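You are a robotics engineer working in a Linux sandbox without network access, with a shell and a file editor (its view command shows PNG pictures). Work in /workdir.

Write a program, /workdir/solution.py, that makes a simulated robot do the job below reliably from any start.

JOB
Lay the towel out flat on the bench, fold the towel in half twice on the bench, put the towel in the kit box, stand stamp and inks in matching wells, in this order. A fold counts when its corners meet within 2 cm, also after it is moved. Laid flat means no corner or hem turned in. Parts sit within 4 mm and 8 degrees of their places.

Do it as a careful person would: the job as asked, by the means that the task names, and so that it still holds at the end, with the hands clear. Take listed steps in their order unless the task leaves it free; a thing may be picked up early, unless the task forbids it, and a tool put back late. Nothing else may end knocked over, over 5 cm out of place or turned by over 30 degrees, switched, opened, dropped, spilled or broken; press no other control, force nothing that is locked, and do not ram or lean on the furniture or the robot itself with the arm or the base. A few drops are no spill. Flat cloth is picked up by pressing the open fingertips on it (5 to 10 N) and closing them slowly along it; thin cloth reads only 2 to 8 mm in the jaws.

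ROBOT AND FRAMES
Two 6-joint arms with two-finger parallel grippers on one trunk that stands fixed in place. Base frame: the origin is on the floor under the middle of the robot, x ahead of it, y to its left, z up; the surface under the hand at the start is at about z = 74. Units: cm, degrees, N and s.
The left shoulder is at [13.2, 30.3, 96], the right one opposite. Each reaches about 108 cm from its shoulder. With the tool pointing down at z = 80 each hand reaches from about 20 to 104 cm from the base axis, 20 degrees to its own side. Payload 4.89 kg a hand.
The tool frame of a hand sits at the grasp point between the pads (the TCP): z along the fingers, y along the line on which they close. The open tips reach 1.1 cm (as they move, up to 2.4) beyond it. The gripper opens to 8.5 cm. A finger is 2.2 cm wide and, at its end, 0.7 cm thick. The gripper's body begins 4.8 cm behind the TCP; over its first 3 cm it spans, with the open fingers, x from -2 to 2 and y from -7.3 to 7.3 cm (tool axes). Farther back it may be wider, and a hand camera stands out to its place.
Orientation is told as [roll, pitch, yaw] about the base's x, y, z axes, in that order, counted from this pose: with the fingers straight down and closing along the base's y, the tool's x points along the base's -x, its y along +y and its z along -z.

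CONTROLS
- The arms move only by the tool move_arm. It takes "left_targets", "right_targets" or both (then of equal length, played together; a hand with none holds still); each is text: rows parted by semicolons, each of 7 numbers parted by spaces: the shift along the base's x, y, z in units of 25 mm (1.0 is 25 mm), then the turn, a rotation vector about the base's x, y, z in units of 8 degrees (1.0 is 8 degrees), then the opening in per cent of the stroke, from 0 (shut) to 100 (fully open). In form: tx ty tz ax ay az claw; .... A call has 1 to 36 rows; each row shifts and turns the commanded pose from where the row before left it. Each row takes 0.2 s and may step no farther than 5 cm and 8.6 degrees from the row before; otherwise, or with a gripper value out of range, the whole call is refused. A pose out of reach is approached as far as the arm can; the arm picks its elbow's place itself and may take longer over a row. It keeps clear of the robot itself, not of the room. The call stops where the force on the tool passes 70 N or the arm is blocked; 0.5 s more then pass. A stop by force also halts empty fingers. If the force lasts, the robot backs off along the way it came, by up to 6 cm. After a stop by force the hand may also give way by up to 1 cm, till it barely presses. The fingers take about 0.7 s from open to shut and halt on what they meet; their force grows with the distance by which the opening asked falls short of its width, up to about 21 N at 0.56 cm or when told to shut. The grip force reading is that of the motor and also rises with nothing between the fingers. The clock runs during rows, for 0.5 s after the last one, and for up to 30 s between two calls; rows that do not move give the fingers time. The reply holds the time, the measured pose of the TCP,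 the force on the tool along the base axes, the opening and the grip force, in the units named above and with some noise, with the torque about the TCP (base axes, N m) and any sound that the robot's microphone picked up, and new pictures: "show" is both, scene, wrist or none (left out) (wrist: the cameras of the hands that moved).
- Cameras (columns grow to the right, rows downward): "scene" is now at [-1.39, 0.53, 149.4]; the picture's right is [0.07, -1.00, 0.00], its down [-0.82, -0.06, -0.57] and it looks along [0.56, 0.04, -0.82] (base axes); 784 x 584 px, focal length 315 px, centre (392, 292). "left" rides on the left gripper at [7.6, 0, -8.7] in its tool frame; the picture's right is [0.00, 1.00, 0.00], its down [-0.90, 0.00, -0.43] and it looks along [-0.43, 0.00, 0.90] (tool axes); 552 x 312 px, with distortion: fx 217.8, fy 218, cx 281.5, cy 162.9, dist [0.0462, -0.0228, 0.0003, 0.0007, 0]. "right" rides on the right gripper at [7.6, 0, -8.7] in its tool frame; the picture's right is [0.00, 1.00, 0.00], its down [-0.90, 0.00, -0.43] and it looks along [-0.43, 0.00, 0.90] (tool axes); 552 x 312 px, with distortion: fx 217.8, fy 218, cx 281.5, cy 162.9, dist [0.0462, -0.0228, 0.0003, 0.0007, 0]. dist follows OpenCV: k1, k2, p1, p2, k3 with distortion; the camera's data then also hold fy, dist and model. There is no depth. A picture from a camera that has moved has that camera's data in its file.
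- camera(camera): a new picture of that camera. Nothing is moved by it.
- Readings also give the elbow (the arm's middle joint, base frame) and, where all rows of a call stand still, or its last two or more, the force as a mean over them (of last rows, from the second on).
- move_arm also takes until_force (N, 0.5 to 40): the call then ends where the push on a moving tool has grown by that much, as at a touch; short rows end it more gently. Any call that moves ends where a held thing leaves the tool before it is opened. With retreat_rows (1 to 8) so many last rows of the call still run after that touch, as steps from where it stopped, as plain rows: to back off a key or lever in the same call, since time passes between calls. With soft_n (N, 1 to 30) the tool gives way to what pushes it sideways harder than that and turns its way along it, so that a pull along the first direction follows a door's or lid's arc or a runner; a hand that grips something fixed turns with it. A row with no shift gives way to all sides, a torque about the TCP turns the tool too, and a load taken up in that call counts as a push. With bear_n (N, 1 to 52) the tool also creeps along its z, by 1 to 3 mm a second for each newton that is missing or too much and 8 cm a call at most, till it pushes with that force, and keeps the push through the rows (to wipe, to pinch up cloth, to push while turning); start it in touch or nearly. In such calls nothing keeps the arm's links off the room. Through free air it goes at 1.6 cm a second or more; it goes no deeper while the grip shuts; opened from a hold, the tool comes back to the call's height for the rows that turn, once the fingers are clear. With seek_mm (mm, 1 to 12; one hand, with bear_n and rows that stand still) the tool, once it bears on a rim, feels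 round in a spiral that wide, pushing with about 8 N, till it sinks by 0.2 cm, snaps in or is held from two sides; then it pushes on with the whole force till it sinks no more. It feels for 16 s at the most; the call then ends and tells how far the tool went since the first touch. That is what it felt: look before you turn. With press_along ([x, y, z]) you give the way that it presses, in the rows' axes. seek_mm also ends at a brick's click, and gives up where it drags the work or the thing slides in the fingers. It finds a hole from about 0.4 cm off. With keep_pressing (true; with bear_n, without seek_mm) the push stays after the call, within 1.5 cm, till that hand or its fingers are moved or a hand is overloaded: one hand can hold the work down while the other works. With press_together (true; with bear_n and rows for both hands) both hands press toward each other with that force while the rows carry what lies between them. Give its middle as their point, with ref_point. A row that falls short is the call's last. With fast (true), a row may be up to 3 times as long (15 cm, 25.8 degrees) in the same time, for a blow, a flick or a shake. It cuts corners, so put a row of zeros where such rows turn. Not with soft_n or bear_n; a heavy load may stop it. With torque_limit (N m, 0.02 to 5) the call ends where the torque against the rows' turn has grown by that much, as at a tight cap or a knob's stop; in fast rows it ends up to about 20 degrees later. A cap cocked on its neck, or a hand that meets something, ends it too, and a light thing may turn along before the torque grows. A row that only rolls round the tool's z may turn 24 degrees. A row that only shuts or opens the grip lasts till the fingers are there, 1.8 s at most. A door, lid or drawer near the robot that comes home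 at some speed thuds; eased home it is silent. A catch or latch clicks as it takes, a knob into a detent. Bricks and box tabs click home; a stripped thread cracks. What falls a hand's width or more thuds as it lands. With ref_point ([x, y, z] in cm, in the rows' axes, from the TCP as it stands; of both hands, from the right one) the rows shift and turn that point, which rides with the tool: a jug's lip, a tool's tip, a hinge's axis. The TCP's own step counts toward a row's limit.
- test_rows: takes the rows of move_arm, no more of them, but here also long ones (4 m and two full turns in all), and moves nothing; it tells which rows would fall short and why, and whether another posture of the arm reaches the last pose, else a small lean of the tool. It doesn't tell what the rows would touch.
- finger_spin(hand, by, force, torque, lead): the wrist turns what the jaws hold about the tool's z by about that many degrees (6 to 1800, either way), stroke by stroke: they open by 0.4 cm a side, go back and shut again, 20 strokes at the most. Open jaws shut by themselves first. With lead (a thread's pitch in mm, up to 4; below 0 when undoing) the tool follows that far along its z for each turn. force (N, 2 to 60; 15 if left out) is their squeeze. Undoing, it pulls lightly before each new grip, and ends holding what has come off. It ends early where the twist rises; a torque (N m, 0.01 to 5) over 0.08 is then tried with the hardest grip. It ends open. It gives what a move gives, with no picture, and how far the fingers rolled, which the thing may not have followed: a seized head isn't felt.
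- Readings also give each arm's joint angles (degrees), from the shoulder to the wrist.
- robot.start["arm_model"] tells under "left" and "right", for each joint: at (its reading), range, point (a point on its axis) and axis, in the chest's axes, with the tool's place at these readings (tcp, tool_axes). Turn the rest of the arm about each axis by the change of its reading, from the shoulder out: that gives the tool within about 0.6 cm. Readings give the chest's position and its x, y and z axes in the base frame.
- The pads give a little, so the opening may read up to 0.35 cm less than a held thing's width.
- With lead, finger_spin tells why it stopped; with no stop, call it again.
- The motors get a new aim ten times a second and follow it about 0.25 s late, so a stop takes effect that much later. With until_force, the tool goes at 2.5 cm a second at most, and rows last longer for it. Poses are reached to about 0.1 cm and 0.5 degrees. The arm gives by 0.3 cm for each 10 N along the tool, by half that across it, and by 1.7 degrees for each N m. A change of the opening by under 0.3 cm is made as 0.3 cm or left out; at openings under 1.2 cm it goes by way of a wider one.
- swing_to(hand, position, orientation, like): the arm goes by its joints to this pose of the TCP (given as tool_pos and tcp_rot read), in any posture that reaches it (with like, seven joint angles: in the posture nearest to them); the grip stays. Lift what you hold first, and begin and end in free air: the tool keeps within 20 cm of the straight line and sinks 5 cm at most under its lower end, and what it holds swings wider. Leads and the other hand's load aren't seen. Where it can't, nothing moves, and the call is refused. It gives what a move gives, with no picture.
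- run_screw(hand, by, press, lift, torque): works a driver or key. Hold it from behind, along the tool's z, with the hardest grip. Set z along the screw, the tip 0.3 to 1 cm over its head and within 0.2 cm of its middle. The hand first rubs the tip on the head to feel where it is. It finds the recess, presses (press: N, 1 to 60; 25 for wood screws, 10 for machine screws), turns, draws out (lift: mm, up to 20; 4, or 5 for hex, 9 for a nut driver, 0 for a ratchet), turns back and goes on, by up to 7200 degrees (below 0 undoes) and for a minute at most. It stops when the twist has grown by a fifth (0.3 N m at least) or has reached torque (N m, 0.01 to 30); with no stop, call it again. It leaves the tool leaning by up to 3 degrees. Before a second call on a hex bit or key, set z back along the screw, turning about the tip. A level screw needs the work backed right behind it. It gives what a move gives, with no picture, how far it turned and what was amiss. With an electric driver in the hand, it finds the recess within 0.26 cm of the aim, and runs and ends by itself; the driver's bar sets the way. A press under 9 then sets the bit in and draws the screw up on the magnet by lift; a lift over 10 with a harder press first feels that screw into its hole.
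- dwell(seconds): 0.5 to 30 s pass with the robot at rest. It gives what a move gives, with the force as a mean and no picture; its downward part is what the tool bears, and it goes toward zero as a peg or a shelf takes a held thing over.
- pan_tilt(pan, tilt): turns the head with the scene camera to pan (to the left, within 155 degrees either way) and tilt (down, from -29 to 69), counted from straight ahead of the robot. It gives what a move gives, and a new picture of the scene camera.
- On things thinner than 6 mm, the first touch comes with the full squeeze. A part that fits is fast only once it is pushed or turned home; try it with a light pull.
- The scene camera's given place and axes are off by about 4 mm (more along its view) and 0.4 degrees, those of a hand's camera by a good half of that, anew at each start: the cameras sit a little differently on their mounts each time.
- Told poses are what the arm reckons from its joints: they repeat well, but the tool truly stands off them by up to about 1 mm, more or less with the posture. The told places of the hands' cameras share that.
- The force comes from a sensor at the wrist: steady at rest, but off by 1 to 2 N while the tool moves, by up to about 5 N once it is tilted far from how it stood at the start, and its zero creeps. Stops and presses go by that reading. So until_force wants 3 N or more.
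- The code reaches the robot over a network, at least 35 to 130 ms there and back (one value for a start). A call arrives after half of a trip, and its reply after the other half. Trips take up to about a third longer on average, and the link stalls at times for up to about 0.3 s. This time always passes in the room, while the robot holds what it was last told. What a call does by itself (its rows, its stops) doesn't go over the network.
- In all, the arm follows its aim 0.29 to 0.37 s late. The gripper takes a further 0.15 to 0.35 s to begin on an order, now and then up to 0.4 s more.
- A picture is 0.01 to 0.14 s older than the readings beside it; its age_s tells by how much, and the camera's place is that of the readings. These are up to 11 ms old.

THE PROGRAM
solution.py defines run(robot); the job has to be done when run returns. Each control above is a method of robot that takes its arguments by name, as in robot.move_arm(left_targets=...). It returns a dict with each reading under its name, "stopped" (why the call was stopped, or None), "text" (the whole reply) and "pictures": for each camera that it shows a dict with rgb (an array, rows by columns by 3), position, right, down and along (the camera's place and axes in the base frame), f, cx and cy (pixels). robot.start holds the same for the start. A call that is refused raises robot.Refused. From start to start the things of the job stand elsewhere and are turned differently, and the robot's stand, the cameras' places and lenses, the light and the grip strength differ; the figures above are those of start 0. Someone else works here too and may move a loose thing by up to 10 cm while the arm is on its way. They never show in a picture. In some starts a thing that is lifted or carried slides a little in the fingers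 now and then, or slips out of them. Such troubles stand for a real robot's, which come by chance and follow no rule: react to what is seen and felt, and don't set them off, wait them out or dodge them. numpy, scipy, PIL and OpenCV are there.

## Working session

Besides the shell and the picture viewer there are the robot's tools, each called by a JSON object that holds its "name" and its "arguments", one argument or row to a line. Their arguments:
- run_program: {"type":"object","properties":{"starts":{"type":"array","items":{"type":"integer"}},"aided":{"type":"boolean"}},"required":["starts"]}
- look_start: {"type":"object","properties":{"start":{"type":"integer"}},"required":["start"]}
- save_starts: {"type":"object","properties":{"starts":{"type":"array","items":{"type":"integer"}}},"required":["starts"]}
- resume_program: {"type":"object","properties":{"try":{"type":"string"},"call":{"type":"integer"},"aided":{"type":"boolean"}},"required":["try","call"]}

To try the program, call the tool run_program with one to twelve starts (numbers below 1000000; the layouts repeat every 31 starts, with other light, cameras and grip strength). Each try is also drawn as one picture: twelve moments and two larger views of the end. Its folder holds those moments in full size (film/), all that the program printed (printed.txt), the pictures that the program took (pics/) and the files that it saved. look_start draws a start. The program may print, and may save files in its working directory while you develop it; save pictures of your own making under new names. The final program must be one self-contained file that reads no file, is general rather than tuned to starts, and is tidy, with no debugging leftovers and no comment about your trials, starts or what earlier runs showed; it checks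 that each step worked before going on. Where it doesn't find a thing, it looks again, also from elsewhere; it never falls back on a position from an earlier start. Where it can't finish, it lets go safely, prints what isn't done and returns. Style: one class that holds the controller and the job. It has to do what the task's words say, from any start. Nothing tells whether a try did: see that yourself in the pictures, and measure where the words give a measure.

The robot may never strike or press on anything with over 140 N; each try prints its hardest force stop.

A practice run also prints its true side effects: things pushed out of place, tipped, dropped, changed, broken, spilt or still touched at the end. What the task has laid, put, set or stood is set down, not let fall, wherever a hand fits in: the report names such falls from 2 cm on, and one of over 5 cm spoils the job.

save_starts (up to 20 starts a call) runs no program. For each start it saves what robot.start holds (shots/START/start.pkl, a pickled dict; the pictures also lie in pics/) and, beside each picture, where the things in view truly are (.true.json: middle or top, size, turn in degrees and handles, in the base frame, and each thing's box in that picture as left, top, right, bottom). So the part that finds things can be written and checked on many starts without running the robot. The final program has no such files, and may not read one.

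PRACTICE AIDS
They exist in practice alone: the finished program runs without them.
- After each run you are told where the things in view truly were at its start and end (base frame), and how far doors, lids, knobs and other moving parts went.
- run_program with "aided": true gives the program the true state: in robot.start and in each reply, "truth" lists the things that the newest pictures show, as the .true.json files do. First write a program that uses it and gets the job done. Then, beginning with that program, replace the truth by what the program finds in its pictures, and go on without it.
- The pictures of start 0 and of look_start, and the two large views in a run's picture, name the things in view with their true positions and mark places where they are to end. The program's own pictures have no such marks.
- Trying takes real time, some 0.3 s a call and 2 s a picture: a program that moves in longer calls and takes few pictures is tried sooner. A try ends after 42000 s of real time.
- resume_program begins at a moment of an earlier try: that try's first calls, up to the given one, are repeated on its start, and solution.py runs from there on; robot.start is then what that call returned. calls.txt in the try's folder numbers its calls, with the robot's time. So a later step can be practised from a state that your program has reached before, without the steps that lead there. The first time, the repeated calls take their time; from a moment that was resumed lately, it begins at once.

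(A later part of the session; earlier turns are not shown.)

```bash
cd /workdir; cat src/20_see.py; cat dev/harness.py dev/gaps.py; cat tmp/fake.py
```

```text
    # ------------------------------------------------------------------ cameras

    def picture(self, camera):
        return self.prepared(camera, self.call("camera", camera=camera)["pictures"][camera])

    def prepared(self, camera, raw):
        """A picture with its corrected camera, and a mask of the pixels that aren't robot."""
        axes = np.array([raw["right"], raw["down"], raw["along"]], float)
        picture = SimpleNamespace(
            rgb=self.balanced(raw["rgb"], self.wood_seen[camera]), axes=axes,
            position=np.asarray(raw["position"]) + self.mount_error[camera] @ axes,
            focal=np.array([raw["f"], raw.get("fy", raw["f"])]),
            centre=np.array([raw["cx"], raw["cy"]]) - 0.5, dist=raw.get("dist", np.zeros(5)))
        picture.clear = np.ones(picture.rgb.shape[:2], np.uint8)
        ball = self.unit([point for point in np.ndindex(3, 3, 3) if point != (1, 1, 1)]
                         - np.ones(3))
        for hand in HANDS:
            if hand == camera:
                solids = self.own_fingers(hand)
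            else:
                solids = [sphere[:3] + 1.25 * sphere[3] * ball
                          for sphere in self.body(hand, self.pose(hand), self.width(hand))]
            for solid in solids:
                pixels = self.project(picture, solid)
                pixels = pixels[np.isfinite(pixels).all(axis=1)].astype(np.int32)
                if len(pixels) > 2:
                    cv2.fillConvexPoly(picture.clear, cv2.convexHull(pixels), 0)
        return picture

    def balanced(self, rgb, earlier):
        """The picture with its colour cast taken out, so that wood always looks alike.

        `earlier` collects how the wood looked to this camera, to tell it from the walls.
        """
        rgb = np.array(rgb, np.float32)
        red, green, blue = np.moveaxis(rgb, -1, 0)
        unclipped = green * np.minimum((green + 4) / (blue + 4), 1.2)
        red += np.clip((red - 240) / 12, 0, 1) * np.maximum(unclipped - red, 0)
        some = rgb[::3, ::3].reshape(-1, 3)
        warmth = self.warmth(some)
        least = max(self.warmth(np.median(earlier, axis=0)) - 0.13, 0.16) if earlier else 0.16
        wood = some[(warmth > least) & (warmth < 0.62) & (some[:, 1] > 70)]
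        if len(wood) > 600:
            earlier.append(160 * np.median(wood / wood[:, 1:2], axis=0))
        return rgb * np.float32(160 * WOOD / earlier[-1]) if earlier else rgb

    def own_fingers(self, hand):
        """Corner points of convex solids that cover a hand's fingers, for its own camera."""
        pose, half = self.pose(hand), self.width(hand) / 2
        short = self.shortening(2 * half)
        pad = [(half - 0.25, short - 0.25), (half + 1.2, short - 0.25),
               (half - 0.25, short + 4), (half + 2.0, short + 4)]
        link = [(half - 0.8, short + 3.5), (half + 4.2, short + 3.2), (half + 4.2, 9), (-0.1, 9)]
        return [pose[:3] + self.turn_of(pose).apply([(x, sign * y, z) for y, z in outline
                                                     for x in (-depth, depth)])
                for sign in (-1, 1) for outline, depth in ((pad, 1.3), (link, 2.1))]

    @staticmethod
    def project(picture, points):
        """Pixels of base-frame points; NaN for those far outside the view."""
        local = (np.asarray(points, float) - picture.position) @ picture.axes.T
        depth = np.where(local[..., 2] > 0.5, local[..., 2], np.nan)
        x, y = local[..., 0] / depth, local[..., 1] / depth
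        k1, k2, p1, p2, k3 = picture.dist
        r = np.minimum(x * x + y * y, 2.6)
        gain = 1 + r * (k1 + r * (k2 + r * k3))
        bent = np.stack([x * gain + 2 * p1 * x * y + p2 * (r + 2 * x * x),
                         y * gain + 2 * p2 * x * y + p1 * (r + 2 * y * y)], axis=-1)
        return picture.centre + picture.focal * np.clip(bent, -30, 30)

    def sample(self, picture, points):
        """The colours that a picture shows at a 2-D array of points, and which it really sees."""
        pixels = np.nan_to_num(self.project(picture, points), nan=-9.0).astype(np.float32)
        rgb = cv2.remap(picture.rgb, pixels, None, cv2.INTER_LINEAR, borderMode=cv2.BORDER_REPLICATE)
        return rgb, cv2.remap(picture.clear, pixels, None, cv2.INTER_NEAREST) > 0

    @staticmethod
    def grid(bounds, cell, z):
        """A level raster of points: rows run along x and columns along y."""
        x, y = np.mgrid[bounds[0]:bounds[1]:cell, bounds[2]:bounds[3]:cell]
        return SimpleNamespace(origin=np.array([bounds[0], bounds[2]]), cell=cell,
                               points=np.dstack([x, y, np.full_like(x, z)]))

    def grid_around(self, point, half, cell, z):
        return self.grid((point[0] - half, point[0] + half, point[1] - half, point[1] + half),
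                         cell, z)

    @staticmethod
    def read(grid, layer, points):
        """Values of a raster at base-frame points."""
        index = (np.asarray(points)[..., :2] - grid.origin) / grid.cell
        values = ndimage.map_coordinates(layer, index.reshape(-1, 2).T, order=1, mode="nearest")
        return values.reshape(index.shape[:-1])

    @staticmethod
    def warmth(rgb):
        """Red over blue, in logs: high on wood, near zero on the towel, below it on stripes."""
        return np.log((rgb[..., 0] + 4.0) / (rgb[..., 2] + 4.0))

    @staticmethod
    def ink_strength(rgb, ink):
        """How strongly each pixel shows an ink's colour; above zero counts as that colour."""
        red, green, blue = np.moveaxis(np.log(rgb + 12.0), -1, 0)
        return {"red": np.minimum(red - green - 0.36, 1.5 * (red - green) - (red - blue) - 0.05),
                "yellow": np.minimum(2 * green - blue - red - 0.18, red - green + 0.12),
                "green": np.minimum(green - red - 0.09, 3 * (green - blue) - 0.15),
                "blue": np.minimum(blue - red - 0.25, 3 * (blue - green) - 0.3)}[ink]

    @staticmethod
    def disc(radius):
        return cv2.getStructuringElement(cv2.MORPH_ELLIPSE, (2 * radius + 1, 2 * radius + 1))

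    def tidied(self, mask, opened, closed=0):
        mask = cv2.morphologyEx(mask.astype(np.uint8), cv2.MORPH_CLOSE, self.disc(closed))
        return cv2.morphologyEx(mask, cv2.MORPH_OPEN, self.disc(opened)) > 0

    @staticmethod
    def largest(mask, weight=None):
        labels, count = ndimage.label(mask)
        if not count:
            return np.zeros(mask.shape, bool)
        sizes = ndimage.sum(mask if weight is None else weight, labels, range(1, count + 1))
        return labels == 1 + np.argmax(sizes)

    def fingertip_pixels(self, picture):
        """Middle column, spacing and top row of the wide-open fingertips; None if unclear."""
        found = []
        for sign in (-1, 1):
            column, row = (picture.centre + [76 * sign, 38]).astype(int)
            patch = picture.rgb[row - 25:row + 40, column - 30:column + 30]
            shade = cv2.GaussianBlur(1.6 * patch[..., 0] - patch[..., 2], (0, 0), 0.7)
            shade = cv2.resize(shade, None, fx=4, fy=4, interpolation=cv2.INTER_CUBIC)
            dark = self.largest(self.tidied(shade < np.percentile(shade, [10, 70]).mean(), 4))
            x, y, wide, _ = cv2.boundingRect(dark.astype(np.uint8))
            found.append((column - 30.5 + (x + wide * (sign < 0)) / 4, row - 25.5 + y / 4, y))
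        (u0, v0, top0), (u1, v1, top1) = found
        if abs(v0 - v1) > 1.6 or abs(u1 - u0 - 151) > 12 or min(top0, top1) < 8:
            return None
        return (u0 + u1) / 2, u1 - u0, (v0 + v1) / 2

    def calibrate(self, hand, pictures):
        """Find how a hand's camera sits on its mount from where it sees its own fingertips."""
        seen = [tips for tips in map(self.fingertip_pixels, pictures) if tips]
        if not seen:
            return
        column, spacing, row = np.median(seen, axis=0)
        focal, centre = pictures[0].focal, pictures[0].centre
        depth = STROKE * focal[0] / spacing
        self.mount_error[hand] = np.array([(centre[0] - column) / focal[0] * depth,
                                           1.76 - (row - centre[1]) / focal[1] * (depth - 0.6),
                                           12.25 - depth])

    def viewpoint(self, hand, target, distance, yaws):
        """The most upright pose whose camera has the target in view, clear of the fingers."""
        outward = self.unit(target[:2] - self.arms[hand].base[:2])
        for lean in range(0, 75, 3):
            for yaw in yaws:
                pose = self.at(target, 0.0, yaw, lean * outward)
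                sight, mount = self.turn_of(pose).apply([[0.15, 0, -0.99], CAMERA_MOUNT])
                pose[:3] = np.append(target[:2], BENCH_Z) - distance * sight - mount
                pose[2] = max(pose[2], BENCH_Z + 9)
                if self.comfortable(hand, pose):
                    return pose
        return pose


import builtins, pickle, time, sys, traceback
np.set_printoptions(precision=1, suppress=True, linewidth=200)
def log(*a):
    with open('log.txt','a') as f: builtins.print(*a,file=f)
def r1(v): return np.round(np.asarray(v,float),1).tolist()
class Dev(KitJob):
    def __init__(self, robot):
        super().__init__(robot); self.n=0; self.truth={}; self.t0=time.time(); self.note(robot.start,'start')
    def note(self,r,control):
        for t in r.get('truth') or []: self.truth[t['name']+('_top' if 'top' in t else '')]=t
        with open('states.pkl','ab') as f: pickle.dump((self.n,control,{k:v for k,v in self.state.items() if k not in('pictures','truth')},dict(self.truth),dict(self.mount_error)),f)
    limit=1000
    def call(self, control, **kw):
        if self.state['time']-self.robot.start['time']>self.limit: raise TimeoutError('late')
        names=[f.name for f in traceback.extract_stack()[:-1] if f.name not in('call','send','move','go','run','<module>','<dictcomp>','<listcomp>','picture','wrapper') and hasattr(self,f.name)]
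        try: r=super().call(control,**kw)
        except self.robot.Refused as e:
            log('REFUSED',control,'/'.join(names),str(e)[:200]); raise
        self.n+=1; self.note(r,control); s=self.state
        hands=[h for h in HANDS if h+'_targets' in kw]
        log(f"{self.n} t{s['time']:.0f} r{time.time()-self.t0:.0f}",'/'.join(names[-3:]),kw.get('camera',''),*[f"{h[0]}{r1(self.pose(h))} F{r1(s[h+'_force'])} w{s[h+'_grip_width']}".replace(', ',',') for h in hands],(r.get('stopped') or '')[:90] if hands else '')
        if 'seek_mm' in kw: log('   ',[l for l in r['text'].split('\n') if 'touch' in l or 'felt' in l or 'drag' in l])
        if getattr(self,'watch',None) and hands: t=self.truth[self.watch]; log('      ',t['centre'],t['yaw'],t['tilt'],self.truth['kit box']['centre'],self.truth['kit box']['yaw'],np.round(self.pose('right'),2).tolist(),s['right_torque'])
        return r
    def tw(self,tag=''):
        t=self.truth.get('towel')
        if t: log('   TOWEL',tag,str(t['own_corners']).replace(', ',','),t['lies_open'],t['top_z'])
    def keep(self,name,obj):
        pickle.dump(obj,open(name+'.pkl','wb'))
def guarded(f):
    def run(robot):
        j=Dev(robot)
        try: f(j)
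        except Exception: log(traceback.format_exc()); print('EXC',traceback.format_exc().split(chr(10))[-2][-90:])
    return run
def traced(name):
    f=getattr(KitJob,name)
    def wrapper(self,*a,**k):
        self.keep('ctx%03d'%self.n,{x:v for x,v in vars(self).items() if x in('bench','box','parts','site','towel_near','mount_error','done','laid','wood_seen')}) if name in('find_towel',) else None
        n0=self.n
        try: r=f(self,*a,**k)
        except RuntimeError as e: log('>>',name,'FAILED at',self.n,str(e)[:90]); raise
        if name in('find_towel','scan'):
            b=self.box_round(r); t=self.truth.get('towel',{})
            if b and t and r.area>1400:
                K=np.array(t['own_corners']); W=self.unit(np.roll(b.corners,-1,0)-b.corners); o=[]
                for i,c in enumerate(b.corners):
                    k=K[np.linalg.norm(K[:,:2]-c,axis=1).argmin()]; o.append(r1([(k[:2]-c)@W[i],-(k[:2]-c)@W[i-1],k[2]-74.1,b.missing[i]]))
                log('>> CORN',name,self.n,str(o).replace(' ',''))
            log('>> SEEN',self.n,'area',round(r.area/16.27),'true',t.get('lies_open'),*([b.sides,b.missing,round(b.stray,1)] if b else []),'Z',*([np.array(t['own_corners'])[:,2]-74.1,np.linalg.norm(np.diff(np.array(t['own_corners']+t['own_corners'][:1])[:,:2],axis=0),axis=1)] if t else []))
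            self.draw(r,f'v{self.n:03d}')
        elif name=='pinch':
            K=np.array(self.truth['towel']['own_corners']) if 'towel' in self.truth else np.zeros((1,3)); out=[]
            for h,g in a[0].items():
                d=K-self.pose(h)[:3]; i=np.linalg.norm(d,axis=1).argmin()
                out+=[h[0],'w',self.width(h),'c%d'%i,np.array([d[i,:2]@g.out,d[i,:2]@self.leftward(g.out),d[i,2]]),'lean',round(np.hypot(*g.pose[4:6])),'sl',round(getattr(g,'slant',0)),'sw',round(self.wrap(self.heading(g.out)-self.heading(getattr(g,'tip',g).out)))]
            log('>> pinch',self.n,*out)
        elif name in('release','put_down'): self.tw()
        if name=='scoop_at': log('>> SCOOP',n0,self.n,*[f"{h[0]} {r1(f.point)} {round(self.heading(f.out))} {f.size:.1f}".replace(', ',',') for h,f in a[1].items()],'passes',a[3])
        if name=='spread': log('>> spread',self.n,'side',a[0]['left'].tip.hem.side,'way',a[0]['left'].tip.hem.way)
        if name=='tauten': log('>> span',round(r,1))
        if name in('trail','put_down','slide'): log('>>',name,'done',self.n)
        return r
    setattr(Dev,name,wrapper)
for name in('find_towel','pinch','release','spread','draw_out','trail','put_down','slide','scoop_at','scan','tauten'): traced(name)
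def _sil(self,pictures,*a):
    self.last=pictures; return KitJob.silhouette(self,pictures,*a)
def _draw(self,shape,name):
    g=self.grid_around(shape.centre,36,0.2,74.25); W=0; I=0
    for p in self.last:
        rgb,v=self.sample(p,g.points); ray=g.points-p.position; w=(v*(ray[...,2]**2/(ray**2).sum(2))**16)[...,None]; W=W+w; I=I+w*rgb
    im=np.clip(I/(W+1e-30),0,255).astype(np.uint8)[::-1,::-1,::-1].copy()
    px=lambda p:tuple(int(round(v)) for v in (len(im)-1-(np.asarray(p)[:2]-g.origin)/g.cell)[::-1])
    for p,c in zip(shape.outline[::4],shape.cut[::4]): cv2.circle(im,px(p),0,(0,0,255) if c else (0,255,0))
    for t in self.tips_of(shape):
        if t.angle<140: cv2.putText(im,str(round(t.angle)),px(t.point+3*t.out+[-1,2]),0,.35,(0,0,160))
    for i,c in enumerate(self.truth.get('towel',{}).get('own_corners',[])): cv2.circle(im,px(c),3,(255,0,255))
    cv2.putText(im,name,(3,12),0,.45,(0,0,0)); cv2.imwrite(name+'.png',im)
Dev.silhouette=_sil; Dev.draw=_draw
def resumed(f):
    """for resume_program: finds the earlier try by its start state and restores the job's memory"""
    def run(robot):
        import zlib,base64
        saved=pickle.loads(zlib.decompress(base64.b64decode(SAVED)))
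        key=min(saved,key=lambda k:abs(saved[k][0]['time']-robot.start['time'])*0.05+np.linalg.norm(np.subtract(saved[k][0]['left_tool_pos'],robot.start['left_tool_pos']))+np.linalg.norm(np.subtract(saved[k][0]['right_tool_pos'],robot.start['right_tool_pos'])))
        st,ctx=saved[key]
        robot.start.setdefault('arm_model',st['arm_model'])
        for k,v in st.items(): robot.start.setdefault(k,v)
        j=Dev(robot); vars(j).update(ctx); j.key=key; log('>> resumed',key)
        j.bench.grid=j.grid(ROOM,0.5,BENCH_Z); j.bench.inside=np.minimum(np.float32(j.bench.inside),j.bench.grid.points[...,0]-20); j.bench.clear=np.float32(j.bench.clear)
        for h in HANDS:
            if j.width(h)<1: j.opening[h]=0.0
        try: f(j)
        except Exception: log(traceback.format_exc()); print('EXC',traceback.format_exc().split(chr(10))[-2][-90:])
    return run
def gaps(j,tag):
    if 'towel' not in j.truth: return
    K=np.array(j.truth['towel']['own_corners']); d=lambda a,b:round(float(np.linalg.norm(K[a]-K[b])),1)
    A=np.array([[*j.site.ahead,0],[*j.site.left,0],[0,0,1]]); low=K[:,2].argmin()
    log('>> GAP',tag,j.n,'03/12',d(0,3),d(1,2),*(['01/23',d(0,1),d(2,3),'02/13',d(0,2),d(1,3),str(r1((K-[*K[low,:2],74.1])@A.T)).replace(' ','')] if d(0,1)<25 else [r1(A@(K[0]-K[3])),r1(A@(K[1]-K[2]))]),'top',round(j.truth['towel']['top_z']-74,1))
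def after(name,tag,look=False):
    f=getattr(Dev,name)
    def wrapper(self,*a,**k):
        if self.phase and name=='release':
            for h in a[0]: self.call('camera',camera=h)
            gaps(self,self.phase+'.hold'); log('>> w',*[(h[0],self.width(h),0) for h in a[0]])
        r=f(self,*a,**k)
        if self.phase:
            if look:
                for h in a[0]: self.call('camera',camera=h)
            gaps(self,self.phase+'.'+tag)
            if name=='find_towel':
                b=self.box_round(r); log('>> BOX',self.n,b.sides,b.missing,round(b.stray,1))
            if name=='pinch': log('>> w',*[(h[0],self.width(h),float(g.bite),round(np.hypot(*g.pose[4:6]))) for h,g in a[0].items()])
        return r
    setattr(Dev,name,wrapper)
Dev.phase=''
after('release','rel',False); after('find_towel','see'); after('pinch','pin',True)
after('scoop_at','br',True)
# smoke test of the motion code with a kinematic stand-in for the robot
import sys; sys.path.insert(0,'dev')
from off import *
def shp(j,c,u,L,W):
    v=j.leftward(u); K=[c+a*L/2*u+b*W/2*v for a,b in((1,1),(-1,1),(-1,-1),(1,-1))]
    o=j.evened(np.vstack([np.linspace(K[i],K[(i+1)%4],200)[:-1] for i in range(4)])); g=j.grid_around(c,40,1,74)
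    return SimpleNamespace(outline=o,centre=c,area=L*W,cut=np.zeros(len(o),bool),pictures=[],grid=g,weave=np.ones((80,80),complex))
def fake(s):
    j=job(s); j.T=0; j.low=99; j.W=0.19
    def call(control,**k):
        n=0; R={h:np.array([r.split() for r in k[h+'_targets'].split(';')],float) for h in HANDS if h+'_targets' in k}
        for h,r in R.items():
            assert len(r)<=36 and np.linalg.norm(r[:,:3],axis=1).max()<=2 and np.linalg.norm(r[:,3:6],axis=1).max()<=8.6/8,(len(r),r); n=len(r)
        for i in range(n):
            for h,r in R.items():
                j.state[h+'_tool_pos']=j.state[h+'_tool_pos']+2.5*r[i,:3]*(0.7 if 'until_force' in k else 1)
                j.state[h+'_tcp_rot']=(Rotation.from_rotvec(8*r[i,3:6],degrees=True)*Rotation.from_euler('xyz',j.state[h+'_tcp_rot'],degrees=True)).as_euler('xyz',degrees=True)
                j.state[h+'_grip_width']=max(r[i,6]*.085,j.W if 'bear_n' in k and r[0,6]>0 or j.width(h)==j.W else 0)
            rb=j.room_between({h:j.pose(h) for h in HANDS})
            if rb<min(j.low,2): import traceback; print([f.name for f in traceback.extract_stack()][-7:-2],round(rb,1),j.pose("left"),j.pose("right"))
            j.low=min(j.low,rb)
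        j.T+=n*.2+.5; j.state['stopped']=None; return {'stopped':None}
    j.call=call; j.picture=lambda c:None; j.find_box=lambda:None
    j.silhouette=lambda *a:j.shape
    j.towel_near=j.site.centre; j.park(*HANDS)
    return j
if __name__=='__main__':
  for s in map(int,sys.argv[1:]):
    j=fake(s); j.shape=shp(j,j.on_site(0,0),j.site.left,47.3,34.4); r=j.release_corners; o=[]
    def rel(hem): o.append([hem.way,*[int(j.pose(h)[4:6]@j.site.ahead*-hem.way) for h in HANDS],round((j.pose('left')[:2]-j.site.centre)@j.site.ahead,1).item()]); r(hem)
    j.release_corners=rel
    j.spread(j.best_pair(j.shape)); j.slide(shp(j,j.on_site(2,2),j.site.left,47.3,34.4))
    fl=list(j.flaws_of(j.shape))
    for f in fl: f.size=2.
    j.scoop(fl,1); sh=j.lay_flat(); st=j.same_tip
    def same(shape,tip,within=4.):
        if within>4:
            h='left' if tip.aside@j.site.left>0 else 'right'; p=j.pose(h); R=j.turn_of(p); v=R.inv().apply([*tip.point,74]-p[:3])-CAMERA_MOUNT
            al=v@[.43,0,-.9]; o.append((int(218*v[1]/al),int(218*(v@[.9,0,.43])/al)))
        return st(shape,tip,within if within==4 else 20)
    j.same_tip=same
    for side in(-1,1):
        j.shape=sh; j.W=.19; j.laid=[j.on_site(17*side,23),j.on_site(17*side,-23)]; hems=j.fold_lengthwise(sh); j.shape=shp(j,j.towel_near,j.site.left,47.3,17.2)
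        j.W=.6; h=j.fold_crosswise(hems,2); j.shape=shp(j,j.towel_near,j.site.left,23.6,17.2)
        try: j.box_towel(h,2)
        except RuntimeError as e: o.append(str(e)[10:20])
    print(s,j.site.centre,j.site.angle,round(j.T),round(j.low,1),o,j.well_placed(shp(j,j.on_site(0,1.6),j.site.left,47.3,34.4)))
```

```bash
cd /workdir; python3 tmp/fake.py 0 1 4 17 22 26 29 2>&1 | tail -20; python3 tmp/fake.py 16 2>&1 | tail -5; cat src/30_survey.py
```

```text
0 [82.  5.] 0.0 766 3.5 [[-1, 24, 7, -10.6], (120, 86), (-142, 82), (104, 46), (-126, 39), [1, 1, 0, 15.0], 'hangs over', (-123, 85), (142, 82), (-123, 86), (141, 82), [-1, 21, 21, -15.0], 'hangs over'] True
1 [66. 20.] 0.0 797 8.3 [[-1, 24, 0, -10.6], (120, 86), (-129, 73), (120, 86), (-141, 82), [1, 21, 21, 15.0], 'hangs over', (-120, 86), (129, 73), (-120, 86), (129, 73), [-1, 21, 17, -15.0], 'hangs over'] True
4 [70. 34.] 0.0 765 3.8 [[-1, 24, 0, -10.6], (-207, -180), (-115, 64), (-186, -168), (-139, 57), [1, 16, 9, 15.0], 'hangs over', (-122, 86), (115, 64), (-121, 86), (115, 64), [-1, 21, 12, -15.0], 'hangs over'] True
17 [84. 28.] -5.0 806 7.1 [[-1, 24, 0, -10.6], (113, 75), (-115, 64), (79, 23), (-137, 35), [1, -13, -1, 15.0], 'hangs over', (212, -176), (-233, -157), (211, -176), (-233, -157), [-1, 21, 21, -15.0], 'hangs over'] True
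22 [78. 52.] -30.0 963 2.8 [[-1, 20, 14, -10.6], (-119, -159), (-100, 38), (-63, -138), (-144, 80), [1, -16, 20, 15.0], 'hangs over', (216, -184), (142, 82), (215, -184), (141, 82), [-1, 21, 21, -15.0], 'hangs over'] False
26 [77. 26.] -15.0 799 3.9 [[-1, 24, 0, -10.6], (-200, -176), (-142, 82), (-114, -125), (-141, 82), [1, -6, 21, 15.0], 'hangs over', (-122, 86), (142, 82), (-121, 86), (141, 82), [-1, 21, 21, -15.0], 'hangs over'] True
29 [70. -5.] 0.0 748 6.7 [[-1, 24, 0, -10.6], (120, 86), (-129, 73), (120, 86), (-141, 82), [1, 21, 21, 15.0], 'hangs over', (-120, 86), (-206, -153), (-120, 86), (-206, -153), [-1, 21, 17, -15.0], 'hangs over'] True
    j.W=.6; h=j.fold_crosswise(hems,2); j.shape=shp(j,j.towel_near,j.site.left,23.6,17.2)
              ~~~~~~~~~~~~~~~~^^^^^^^^
  File "/workdir/dev/core.py", line 1605, in fold_crosswise
    raise RuntimeError("the end of the folded towel could not be pinched")
RuntimeError: the end of the folded towel could not be pinched
    # ------------------------------------------------------------------ the bench

    def survey(self):
        self.bench = self.map_room()
        self.towel_near = self.bench.towel
        self.find_kit(self.bench.kit)
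        self.mark_obstacles()
        self.site = self.choose_site()

    def map_room(self):
        """Map the bench with all cameras, from more places until it shows the towel and the kit."""
        pictures = {camera: [self.picture(camera)] for camera in (*HANDS, "scene")}
        for ahead, spread, pan in ((60.0, 0.0, 25.0), (66.0, 12.0, -25.0), (52.0, -8.0, 50.0)):
            places = {hand: (ahead, self.robot.start[hand + "_tool_pos"][1] + 6) for hand in HANDS}
            places["left"] += np.array([0, spread])
            self.travel({hand: self.at(places[hand], BENCH_Z + 42, -70 * SIDE[hand])
                         for hand in HANDS}, opening=STROKE)
            reply = self.call("pan_tilt", pan=pan, tilt=48.0)
            pictures["scene"].append(self.prepared("scene", reply["pictures"]["scene"]))
            for hand in HANDS:
                pictures[hand].append(self.picture(hand))
                self.calibrate(hand, pictures[hand])
            bench = self.map_bench(sum(pictures.values(), []))
            if bench.towel is not None and bench.kit is not None:
                return bench
        raise RuntimeError("the towel or the kit is nowhere to be seen")

    def map_bench(self, pictures):
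        """Join pictures into a top view: the bench top, the towel, the kit and other things."""
        grid = self.grid(ROOM, 0.5, BENCH_Z)
        seen, cold, vivid, inked = (np.zeros(grid.points.shape[:2]) for _ in range(4))
        for picture in pictures:
            rgb, valid = self.sample(picture, grid.points)
            rgb = cv2.GaussianBlur(rgb, (0, 0), 0.7)
            warmth = self.warmth(rgb)
            seen += valid
            cold += valid & (warmth < WOOD_WARMTH - 0.18)
            vivid += valid & (warmth > WOOD_WARMTH + 0.35)
            inked += valid & (np.maximum(self.ink_strength(rgb, "red"),
                                         self.ink_strength(rgb, "green")) > 0)
        wooden = self.largest(self.tidied((seen > 0) & (cold <= 0.25 * seen), 7))
        edges = self.edges_of(grid, wooden)
        inside = np.min([grid.points[..., 0] - ROOM[0] - 5,
                         *(edge - grid.points[..., :2] @ way for way, edge in edges)], axis=0)
        heap = self.largest(self.tidied((inside > 1.5) & (cold > 0.6 * seen), 2))
        kit = (inked > 0) & (inside > 1.5)
        return SimpleNamespace(
            grid=grid, inside=inside, back=edges[0][0], depth=edges[0][1],
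            clutter=self.tidied((vivid > 0.5 * seen) & (inside > 1.5), 2),
            towel=grid.points[heap][:, :2].mean(axis=0) if heap.sum() > 250 else None,
            kit=np.median(grid.points[kit][:, :2], axis=0) if kit.sum() > 40 else None)

    def edges_of(self, grid, wooden):
        """Outward way and distance of each edge of the wooden top, the far one first."""
        if not wooden.any():
            raise RuntimeError("the bench is nowhere to be seen")
        points = grid.points[..., :2]
        rim = points[wooden & ~ndimage.binary_erosion(wooden)]
        rim = rim[(rim[:, 0] < ROOM[1] - 2) & (rim[:, 1] > ROOM[2] + 2)]

        def crowding(angle):
            counts = [np.bincount((rim @ self.toward(angle + turn) + 300).astype(int))
                      for turn in (0, 90)]
            return sum((count ** 2).sum() for count in counts)

        angle, edges = max(np.arange(-45, 45, 0.5), key=crowding), []
        for turn in (0, 90, 180, 270):
            way = self.toward(angle + turn)
            counts, bins = np.histogram(points[wooden] @ way, np.arange(-200.25, 200, 0.5))
            counts = ndimage.uniform_filter1d(counts.astype(float), 3)
            edge = bins[1:][counts > 0.3 * np.percentile(counts[counts > 1], 75)].max()
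            edges.append((way, edge + 1.2 * min(way[0], 0)))
        return edges

    def round_things(self, picture, grid, ink, radius, hollow):
        """Middles of an ink's rings (hollow) or caps that a picture shows on a level plane."""
        rgb, valid = self.sample(picture, grid.points)
        strength = cv2.GaussianBlur(self.ink_strength(rgb, ink), (0, 0), 0.08 / grid.cell)
        mask = ((strength > 0) & valid).astype(np.float32)
        reach = int((radius + 0.7) / grid.cell)
        distance = grid.cell * np.hypot(*np.mgrid[-reach:reach + 1, -reach:reach + 1])
        filled = (distance < radius - 0.1) & (distance > (radius - 0.55) * hollow - 0.01)
        around = (distance > radius + 0.25) & (distance < radius + 0.7)
        core = distance < 1.3
        kernel = filled / filled.sum() - 0.6 * around / around.sum() - hollow * core / core.sum()
        match = cv2.filter2D(mask, -1, kernel.astype(np.float32), borderType=cv2.BORDER_CONSTANT)
        match = cv2.GaussianBlur(match, (0, 0), 0.1 / grid.cell)
        best = np.unravel_index(match.argmax(), match.shape)
        return grid.points[best][:2] if match[best] > (0.45 if hollow else 0.62) else None

    def box_in(self, picture, near):
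        """The kit box, placed by its rings or the pots in them; None unless three show."""
        low, high = (self.grid_around(near, 28, 0.1, z) for z in (WELL_Z, TRAY_Z + POT_HEIGHT - 0.4))
        rings = {rank: self.round_things(picture, high, ink, CAP_RADIUS, False) if ink in self.done
                 else self.round_things(picture, low, ink, RING_RADIUS, True)
                 for rank, ink in enumerate(INKS)}
        rings = {rank: ring for rank, ring in rings.items() if ring is not None}
        if len(rings) < 3:
            return None
        slope, first = np.polyfit(list(rings), list(rings.values()), 1)
        if (abs(np.linalg.norm(slope) - WELL_PITCH) > 0.3
                or any(self.gap(first + rank * slope, ring) > 0.4 for rank, ring in rings.items())):
            return None
        along = -self.unit(slope)
        across = self.leftward(along)
        middle = first + 1.5 * slope
        wells = {ink: middle + (1.5 - rank) * WELL_PITCH * along for rank, ink in enumerate(INKS)}
        wells["stamp"] = wells["red"] + STAMP_PITCH * along
        centre = wells["yellow"] + 0.2 * along + 10.9 * across
        return SimpleNamespace(along=along, across=across, wells=wells, centre=centre,
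                               bay=centre + 3.3 * across)

    def views_over(self, near):
        """Pictures of the bench round a point, by the right hand from one place after another."""
        for aside, distance, yaw in (((0, 0), 40, 90), ((0, -10), 50, 90), ((-6, 4), 46, 45),
                                     ((6, 10), 54, 90)):
            self.travel({"right": self.viewpoint("right", near + aside, distance, [yaw])})
            yield self.picture("right")

    def find_kit(self, near):
        """Place the box and the pots; the stamp is first looked for amid the pots."""
        for picture in self.views_over(near):
            self.box = self.box or self.box_in(picture, near)
            grid = self.grid_around(near, 32, 0.1, TRAY_Z + POT_HEIGHT)
            for ink in INKS:
                cap = self.round_things(picture, grid, ink, CAP_RADIUS, False)
                if cap is not None:
                    self.parts.setdefault(ink, cap)
            if self.box and len(self.parts) == len(INKS):
                self.parts["stamp"] = np.median(list(self.parts.values()), axis=0)
                return
        raise RuntimeError("the kit box or a pot was not found")

    def find_box(self):
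        near = self.box.wells["yellow"]
        for picture in self.views_over(near):
            box = self.box_in(picture, near)
            if box:
                self.box = box
                return
        raise RuntimeError("the kit box was not found")

    def depth_in_box(self, points):
        axes = np.column_stack([self.box.along, self.box.across])
        return BOX_HALF - np.abs((points[..., :2] - self.box.centre) @ axes).max(axis=-1)

    def depth_in_bay(self, points):
        axes = np.column_stack([self.box.along, self.box.across])
        return (BAY_HALVES - np.abs((points[..., :2] - self.box.bay) @ axes)).min(axis=-1)

    def mark_obstacles(self):
        """Add to the map how far each cell is from the box, the tray and other things."""
        points = self.bench.grid.points[..., :2]
        taken = self.bench.clutter | (self.depth_in_box(points) > 0)
        pots = np.array(list(self.parts.values()))
        axes = np.linalg.svd(pots - pots.mean(axis=0))[2].T
        taken |= ((points @ axes > (pots @ axes).min(axis=0) - [2.8, 3.5])
                  & (points @ axes < (pots @ axes).max(axis=0) + [2.8, 3.5])).all(axis=2)
        self.bench.clear = self.bench.grid.cell * (ndimage.distance_transform_edt(~taken)
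                                                   - ndimage.distance_transform_edt(taken))

    def clearance(self, points):
        return self.read(self.bench.grid, self.bench.clear, points)

    def on_bench(self, points):
        return self.read(self.bench.grid, self.bench.inside, points)

    def elbow_room(self, points):
        """How far a fingertip on the bench is from other things, or from slipping off its edge."""
        return np.minimum(self.clearance(points), self.on_bench(points) + 1.2)

    def choose_site(self):
        """The free part of the bench where both hands get at the spread towel best."""
        centres = self.bench.grid.points[::2, ::2, :2].reshape(-1, 2)
        centres = centres[np.minimum(self.clearance(centres), self.on_bench(centres)) > 16]
        if not len(centres):
            raise RuntimeError("there is no room to spread the towel")
        best = None
        for angle in range(-45, 46, 5):
            ahead, left = self.toward(angle), self.toward(angle + 90)
            outline = centres[:, None] + RIM * [TOWEL_LONG, TOWEL_SHORT] @ [left, ahead]
            margins = [self.clearance(outline).min(axis=1) - 1.5,
                       self.on_bench(outline).min(axis=1) - 3.5,
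                       self.bench.depth - (outline @ self.bench.back).max(axis=1) - 7.0]
            for hand in HANDS:
                side = centres + SIDE[hand] * (TOWEL_LONG / 2 - 1) * left
                near, far = (side + way * (TOWEL_SHORT / 2 - 1) * ahead for way in (-1, 1))
                x, y = (near - self.arms[hand].base[:2]).T
                margins += [self.clearance(near) - 4.0, 31 + 29 * SIDE[hand] * np.arctan2(y, x)]
                margins += [0.6 * (103.0 - np.linalg.norm(corner - self.arms[hand].base[:2], axis=1))
                            for corner in (near, far)]
            score = -np.exp(-0.6 * np.array(margins)).sum(axis=0) - 1e-4 * abs(angle)
            if best is None or score.max() > best.score:
                best = SimpleNamespace(score=score.max(), centre=centres[score.argmax()],
                                       ahead=ahead, left=left, angle=float(angle))
        return best

    def on_site(self, ahead, left):
        return self.site.centre + ahead * self.site.ahead + left * self.site.left
```

```bash
cd /workdir; sed -n 10,55p tmp/src_040/60_fold.py; grep -n FOLD_ tmp/src_040/00_head.py; cat dev/f1.py dev/gs.py
```

```text
    def fold_lengthwise(self, shape):
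        """Bring one long hem over onto the other, taut.  Gives the side on which both then lie."""
        corners, side = self.corners_of(shape), self.held_side(shape)
        grips, goals = self.plan_pair(corners[side], -side), corners[-side]
        if grips is None:
            raise RuntimeError("the towel's corners are out of reach")
        grips = self.take(grips)
        starts = {hand: self.pose(hand) for hand in HANDS}
        self.carry({hand: [self.shifted(start, 2 * goals[hand].ahead, BENCH_Z + 5.5)]
                    for hand, start in starts.items()}, step=2.0)
        span = self.tauten(TOWEL_LONG + 0.5, dict.fromkeys(HANDS, 0.5))
        slack, drag = (span - self.gap(*starts.values())) / 2, -FOLD_DRAG[side] * self.site.ahead
        insets = {hand: (grips[hand].tip.point - starts[hand][:2]) @ corner.ahead + 0.7 * corner.size
                  - 0.3 - np.clip(slack, -0.3, 0.6) for hand, corner in corners[side].items()}

        def paths(profile):
            left, right = (goals[hand].point - insets[hand] * goals[hand].ahead for hand in HANDS)
            for hand, goal in goals.items():
                place = (left + right) / 2 + SIDE[hand] * span / 2 * self.unit(left - right)
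                out = self.toward(self.heading(goal.ahead) - side * SIDE[hand] * grips[hand].slant)
                last = self.laying_pose(hand, place, BENCH_Z + 1.2, grips[hand].last_yaw, out)
                yield hand, self.arc(self.shifted(starts[hand], drag + slack * goal.aside), last, profile)

        for goal in goals.values():
            goal.point = goal.point + drag
        self.carry(dict(paths(FOLD_RISE[side])), step=2.0)
        for hand, goal in goals.items():
            seen = self.same_tip(self.silhouette([self.picture(hand)], goal.point, 11, 0.07), goal, 7.0)
            moved = seen.point + 0.5 * goal.size * goal.out - goal.point
            goal.point, starts[hand] = goal.point + moved, self.shifted(starts[hand], moved)
        self.carry(dict(paths(FOLD_FALL)), step=2.0)
        self.release_corners(grips["left"].tip.hem)
        self.towel_near = shape.centre + drag + TOWEL_SHORT / 4 * goals["left"].ahead
        self.lay_out(goals.values(), 2)
        return -side

    def edge_grip(self, hand, point, out, bite, thickness):
        """A grip on an edge of the folded towel; or None."""
        pose = self.stance(hand, point - (bite - 0.8) / 2 * out, out, bite + 0.8,
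                           self.roll_over(thickness, bite + 0.8))
        if pose is None:
            return None
        return SimpleNamespace(hand=hand, pose=pose, out=out, bite=bite, thickness=thickness,
                               anchor=point - bite * out)

45:FOLD_DRAG = {FAR: 0.0, NEAR: 15.0}      # how far the towel is drawn nearer as this side is lifted
46:FOLD_RISE = {FAR: ((0.14, 7.5), (0.33, 13.0), (0.48, 14.8), (0.66, 14.0)),      # share of the way, height
48:FOLD_FALL = ((0.81, 11.2), (0.93, 6.8), (0.97, 1.6), (1.0, 1.2))
# fold 1: top and bottom corner through the calls, from the fingertips at the hold (ahead, outward, z): f1.py RUNPREFIX
import sys,glob,re; sys.path.insert(0,'dev'); from t5 import *
for run in sorted(glob.glob('runs/'+sys.argv[1]+'*'),key=lambda r:int(r.split('start')[1])):
    R={r[0]:r for r in recs(run)}; L=open(run+'/log.txt').read().split('\n'); K=lambda n:np.array(R[n][3]['towel']['own_corners'])
    ang=np.radians(float([l for l in L if '@site' in l][0].split()[-1])); A=np.array([[np.cos(ang),np.sin(ang),0],[-np.sin(ang),np.cos(ang),0],[0,0,1]])
    for i,l in enumerate(L):
        if not l.startswith('>> GAP f1.hold'): continue
        n=int(l.split()[3]); mv=[m for m in L[:i] if 'lengthwise/carry' in m]
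        if not mv or int(mv[-1].split()[0])<n-5: continue
        ns=[int(mv[-2].split()[0]),n]+[int(m.split()[3]) for m in L[i+1:i+30] if re.match('>> GAP f1.(rel|br)',m)]
        for h,s in(('l',1),('r',-1)):
            p=np.array(re.search(' '+h+r'\[([^\]]*)\]',mv[-1]).group(1).split(','),float)[:3]; p[2]=74.1
            w,c,v=[x for m in L[:i] if m.startswith('>> pinch') for x in re.findall(' '+h+r' w ([\d.]+) c(\d) \[([^\]]*)\]',m)][-1]; c=int(c)
            f=lambda k,ns:' '.join('%4.1f,%4.1f,%3.1f'%tuple(A@(K(n)[k]-p)*[1,s,1]) for n in ns)
            print('%3s'%run[14:],n,h,'%4s'%w,'z%4.1f'%float(v.split()[2]),'T',f(c,ns[1:]),' B',f(3-c,ns),' gap %.1f'%np.linalg.norm((K(ns[-1])[c]-K(ns[-1])[3-c])[:2]))
# compact summary of towel runs: gs.py RUNPREFIX
import sys,glob,re; sys.path.insert(0,'dev'); from t5 import *
for run in sorted(glob.glob('runs/'+sys.argv[1]+'*'),key=lambda r:int(r.split('start')[1])):
    R={r[0]:r for r in recs(run)}; o=[]
    for l in open(run+'/log.txt'):
        w=l.split()
        if l.startswith('>> GAP') and not w[2].endswith('pin'):
            K=np.array(R[int(w[3])][3]['towel']['own_corners']); D=np.linalg.norm(K[:,None]-K,axis=2)
            o.append(f'{w[2]}@{w[3]} '+(f'{D.max():.1f}' if D.max()<25 else f'{D[0,3]:.1f}/{D[1,2]:.1f}'))
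        elif l.startswith('>> w'): o.append('w'+','.join(re.findall(r"', ([\d.]+),",l)))
        elif re.match('>> (FLAT|BOXED|ERR|PART|DONE)',l): o.append(('\n  ' if 'FLAT' in l else '')+' '.join(w[1:])[:60])
        elif re.match(r'\w*Error',l): o.append(l.strip()[:80])
    print(run[5:],' '.join(o))
```

```bash
cd /workdir; cat > tmp/e1.py <<'EOF'
import sys; sys.path.insert(0,'dev')
from ed import *
sub('60_fold.py','''                paths[hand] = [self.at(place - (1 - share) * (TOWEL_SHORT - 2 * INSET) * ahead, BENCH_Z + height,
                                       np.interp(share, [0.1, 0.55], [grip.pose[3], yaw]),
                                       min(1.3 * share, 1) * last[4:6]) for share, height in profile]
''','''                peek = (16 if self.turn_of(self.at(place, 0, yaw)).apply(CAMERA_MOUNT)[:2] @ ahead > 0 else 0) * ahead
                paths[hand] = [self.at(place - (1 - share) * (TOWEL_SHORT - 2 * INSET) * ahead, BENCH_Z + height,
                                       np.interp(share, [0.1, 0.55], [grip.pose[3], yaw]),
                                       last[4:6] if share > 0.6 else peek) for share, height in profile]
''')
EOF
python3 tmp/e1.py; dev/build.sh dev/harness.py dev/gaps.py dev/x.py
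python3 - <<'EOF'
s=open('/workdir/tmp/fake.py').read()
s=s.replace("al=v@[.43,0,-.9]; o.append((int(218*v[1]/al),int(218*(v@[.9,0,.43])/al)))","""raw=dict(rgb=np.zeros((312,552,3)),right=R.apply([0,1,0]),down=R.apply([.9,0,.43]),along=R.apply([.43,0,-.9]),position=p[:3]+R.apply(CAMERA_MOUNT),f=218,cx=281,cy=163)
            o.append(int(100*j.sample(j.prepared(h,raw),j.grid_around(tip.point,3.5,.5,74).points)[1].mean())); return tip""")
open('/workdir/tmp/fake.py','w').write(s)
EOF
python3 tmp/fake.py 0 1 4 16 17 22 26 29 2>&1 | tail -20
```

```text
0 [82.  5.] 0.0 756 3.5 [[-1, 24, 7, -10.6], 5, 29, 5, 29, [1, 21, 21, 0.1], 'hangs over', 4, 25, 4, 26, [-1, 21, 21, -15.1], 'hangs over'] True
1 [66. 20.] 0.0 794 8.3 [[-1, 24, 0, -10.6], 5, 29, 5, 29, [1, 21, 17, 0.1], 'hangs over', 3, 25, 3, 26, [-1, 21, 17, -15.1], 'hangs over'] True
4 [70. 34.] 0.0 763 3.8 [[-1, 24, 0, -10.6], 99, 29, 99, 29, [1, 21, 12, 0.1], 'hangs over', 3, 25, 4, 26, [-1, 21, 12, -15.1], 'hangs over'] True
16 [87.  7.] 0.0 699 10.8 [[-1, 24, 0, -10.6], 5, 29, 5, 29, [1, 21, 19, 0.1], 'hangs over', 4, 25, 4, 26, [-1, 21, 6, -15.1], 'hangs over'] True
17 [84. 28.] -5.0 813 7.1 [[-1, 24, 0, -10.6], 5, 30, 5, 30, [1, 15, 12, 0.1], 'hangs over', 98, 99, 98, 99, [-1, 21, 21, -15.1], 'hangs over'] True
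22 [78. 52.] -30.0 923 2.7 [[-1, 20, 14, -10.6], 100, 64, 100, 66, [1, 2, -1, 0.1], 'hangs over', 86, 61, 86, 62, [-1, 21, 21, -15.1], 'hangs over'] False
26 [77. 26.] -15.0 798 3.9 [[-1, 24, 0, -10.6], 98, 29, 99, 30, [1, 19, 21, 0.1], 'hangs over', 3, 29, 3, 27, [-1, 21, 21, -15.1], 'hangs over'] True
29 [70. -5.] 0.0 748 6.7 [[-1, 24, 0, -10.6], 5, 29, 5, 29, [1, 21, 17, 0.1], 'hangs over', 3, 100, 3, 100, [-1, 21, 17, -15.1], 'hangs over'] True
```

```bash
cd /workdir; ls runs | tail -3; ls runs/040*start0/ runs/042*start0/ | head -40; grep -n "fold_lengthwise left\|fold_lengthwise right" runs/040*/log.txt | head; cat dev/rz2.py; ls runs/040*start0/pics | head -3
```

```text
042_start4
042_start7
042_start9
runs/040_start0/:
calls.txt
ctx009.pkl
ctx025.pkl
ctx055.pkl
ctx074.pkl
ctx092.pkl
ctx105.pkl
ctx136.pkl
ctx168.pkl
ctx177.pkl
film
film.png
log.txt
pics
printed.txt
solution.py
states.pkl
v011.png
v027.png
v057.png
v076.png
v094.png
v107.png
v140.png
v173.png
v179.png

runs/042_start0/:
calls.txt
ctx009.pkl
ctx025.pkl
ctx043.pkl
ctx058.pkl
ctx077.pkl
ctx093.pkl
ctx108.pkl
ctx127.pkl
ctx147.pkl
film
runs/040_start0/log.txt:156:121 t291 r1116 fold_lengthwise left 
runs/040_start0/log.txt:157:122 t291 r1118 fold_lengthwise right 
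runs/040_start1/log.txt:125:98 t221 r878 fold_lengthwise left 
runs/040_start1/log.txt:126:99 t221 r880 fold_lengthwise right 
runs/040_start12/log.txt:145:114 t255 r998 fold_lengthwise left 
runs/040_start12/log.txt:146:115 t255 r999 fold_lengthwise right 
runs/040_start16/log.txt:175:136 t295 r1087 fold_lengthwise left 
runs/040_start16/log.txt:176:137 t295 r1088 fold_lengthwise right 
runs/040_start22/log.txt:180:136 t303 r1119 fold_lengthwise left 
runs/040_start22/log.txt:181:137 t303 r1121 fold_lengthwise right 
# raw hand pictures round REL lines: rz2.py run:call ...
import sys,re; sys.path.insert(0,'dev')
from off import *
T=[]
for spec in sys.argv[2:]:
    run,*ns=spec.split(':')
    for n in map(int,ns):
        j,p=replay(run,n); im=np.clip((p.rgb-150)*1.5+140,0,255).astype(np.uint8)[...,::-1].copy()
        for k in j.truth['towel']['own_corners']:
            u=j.project(p,k)
            if np.isfinite(u).all(): cv2.circle(im,tuple(int(x) for x in u),3,(255,0,255))
        im=im[:,60:-60].copy(); cv2.putText(im,f'{run[9:]}/{n}',(3,14),0,.5,(0,0,255)); T.append(im)
sheet(T,int(sys.argv[1]))
000_left.json
000_left.png
000_right.json
```

```bash
cd /workdir; cat dev/off.py; cat > dev/mk.py <<'EOF'
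# raw hand pictures with the mask: mk.py COLS run:call ...
import sys,re; sys.path.insert(0,'dev')
from off import *
T=[]
for spec in sys.argv[2:]:
    run,*ns=spec.split(':')
    for n in map(int,ns):
        j,p=replay(run,n); im=np.clip(p.rgb,0,255).astype(np.uint8)[...,::-1].copy()
        cv2.drawContours(im,cv2.findContours(1-p.clear,0,1)[0],-1,(0,0,255))
        for k in j.truth.get('towel',{}).get('own_corners',[]):
            u=j.project(p,k)
            if np.isfinite(u).all(): cv2.circle(im,tuple(int(x) for x in u),3,(255,0,255))
        cv2.putText(im,f'{run[9:]}/{n}',(3,14),0,.5,(0,0,255)); T.append(im)
sheet(T,int(sys.argv[1]))
EOF
rm -f tmp/a.png; python3 dev/mk.py 2 040_start0:121:122 040_start16:136:137
```

```text
import sys,pickle,numpy as np
sys.path.insert(0,'/workdir/dev')
from core import *
np.set_printoptions(precision=1,suppress=True,linewidth=200)
LAY={0:(67,15.5),1:(82,-29.5),2:(67,10.5),3:(82,-19.5),4:(87,-14.5),5:(97,-34.5),6:(87,-24.5),7:(77,-24.5),8:(67,-24.5),9:(92,-29.5),11:(62,-9.5),12:(62,10.5),15:(97,-24.5),16:(72,20.5),17:(102,-19.5),18:(72,15.5),22:(77,10.5),25:(82,-39.5),26:(72,-19.5),29:(87,-54.5)}
def job(s):
    st=pickle.load(open('/workdir/shots/%d/start.pkl'%s,'rb'))
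    j=KitJob(SimpleNamespace(start=st)); b=np.array(LAY[s])+[.3,0]
    g=j.grid(ROOM,.5,74); P=g.points[...,:2]
    j.bench=SimpleNamespace(grid=g,back=np.array([1.,0]),depth=b[0]+41.5,inside=np.min([41.5,79]-abs(P-b),axis=2),clutter=np.linalg.norm(P-b-[-5.3,-58],axis=2)<14)
    c=b+[-23.5,5]; j.box=SimpleNamespace(along=np.array([1.,0]),across=np.array([0,1.]),centre=c,bay=c+[0,3.3])
    j.parts={n:b+[-21+d,-18] for n,d in zip(INKS+('stamp',),(-12,-6,6,12,0))}
    j.mark_obstacles(); j.site=j.choose_site(); return j
import glob,json
from t5 import recs
_R={}
def replay(run,n,j=None):
    """the job as it was at camera call n of a run, and that picture"""
    R=_R.setdefault(run,None) or recs('/workdir/runs/'+run); _R[run]=R
    cams=[r for r in R if r[1] in('camera','pan_tilt')]; fs=sorted(glob.glob(f'/workdir/runs/{run}/pics/*.png'),key=lambda f:int(f.split('/')[-1].split('_')[0]))[-len(cams):]
    r,f=next((r,f) for r,f in zip(cams,fs) if r[0]==n)
    if j is None:
        j=KitJob(SimpleNamespace(start=r[2])); cs=sorted(glob.glob(f'/workdir/runs/{run}/ctx*.pkl'))
        vars(j).update(pickle.load(open(([c for c in cs if int(c.split('ctx')[1][:-4])<=n] or cs[:1])[-1],'rb')))
    j.state.update(r[2]); j.truth=r[3]; raw=json.load(open(f[:-3]+'json')); raw['rgb']=cv2.imread(f)[...,::-1]; j.file=f
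    return j,j.prepared(f.split('_')[-1][:-4],raw)
def sheet(T,c):
    T=list(T); T+=[T[0]*0]*(-len(T)%c); cv2.imwrite('/workdir/tmp/a.png',np.vstack([np.hstack(T[i:i+c]) for i in range(0,len(T),c)]))
```

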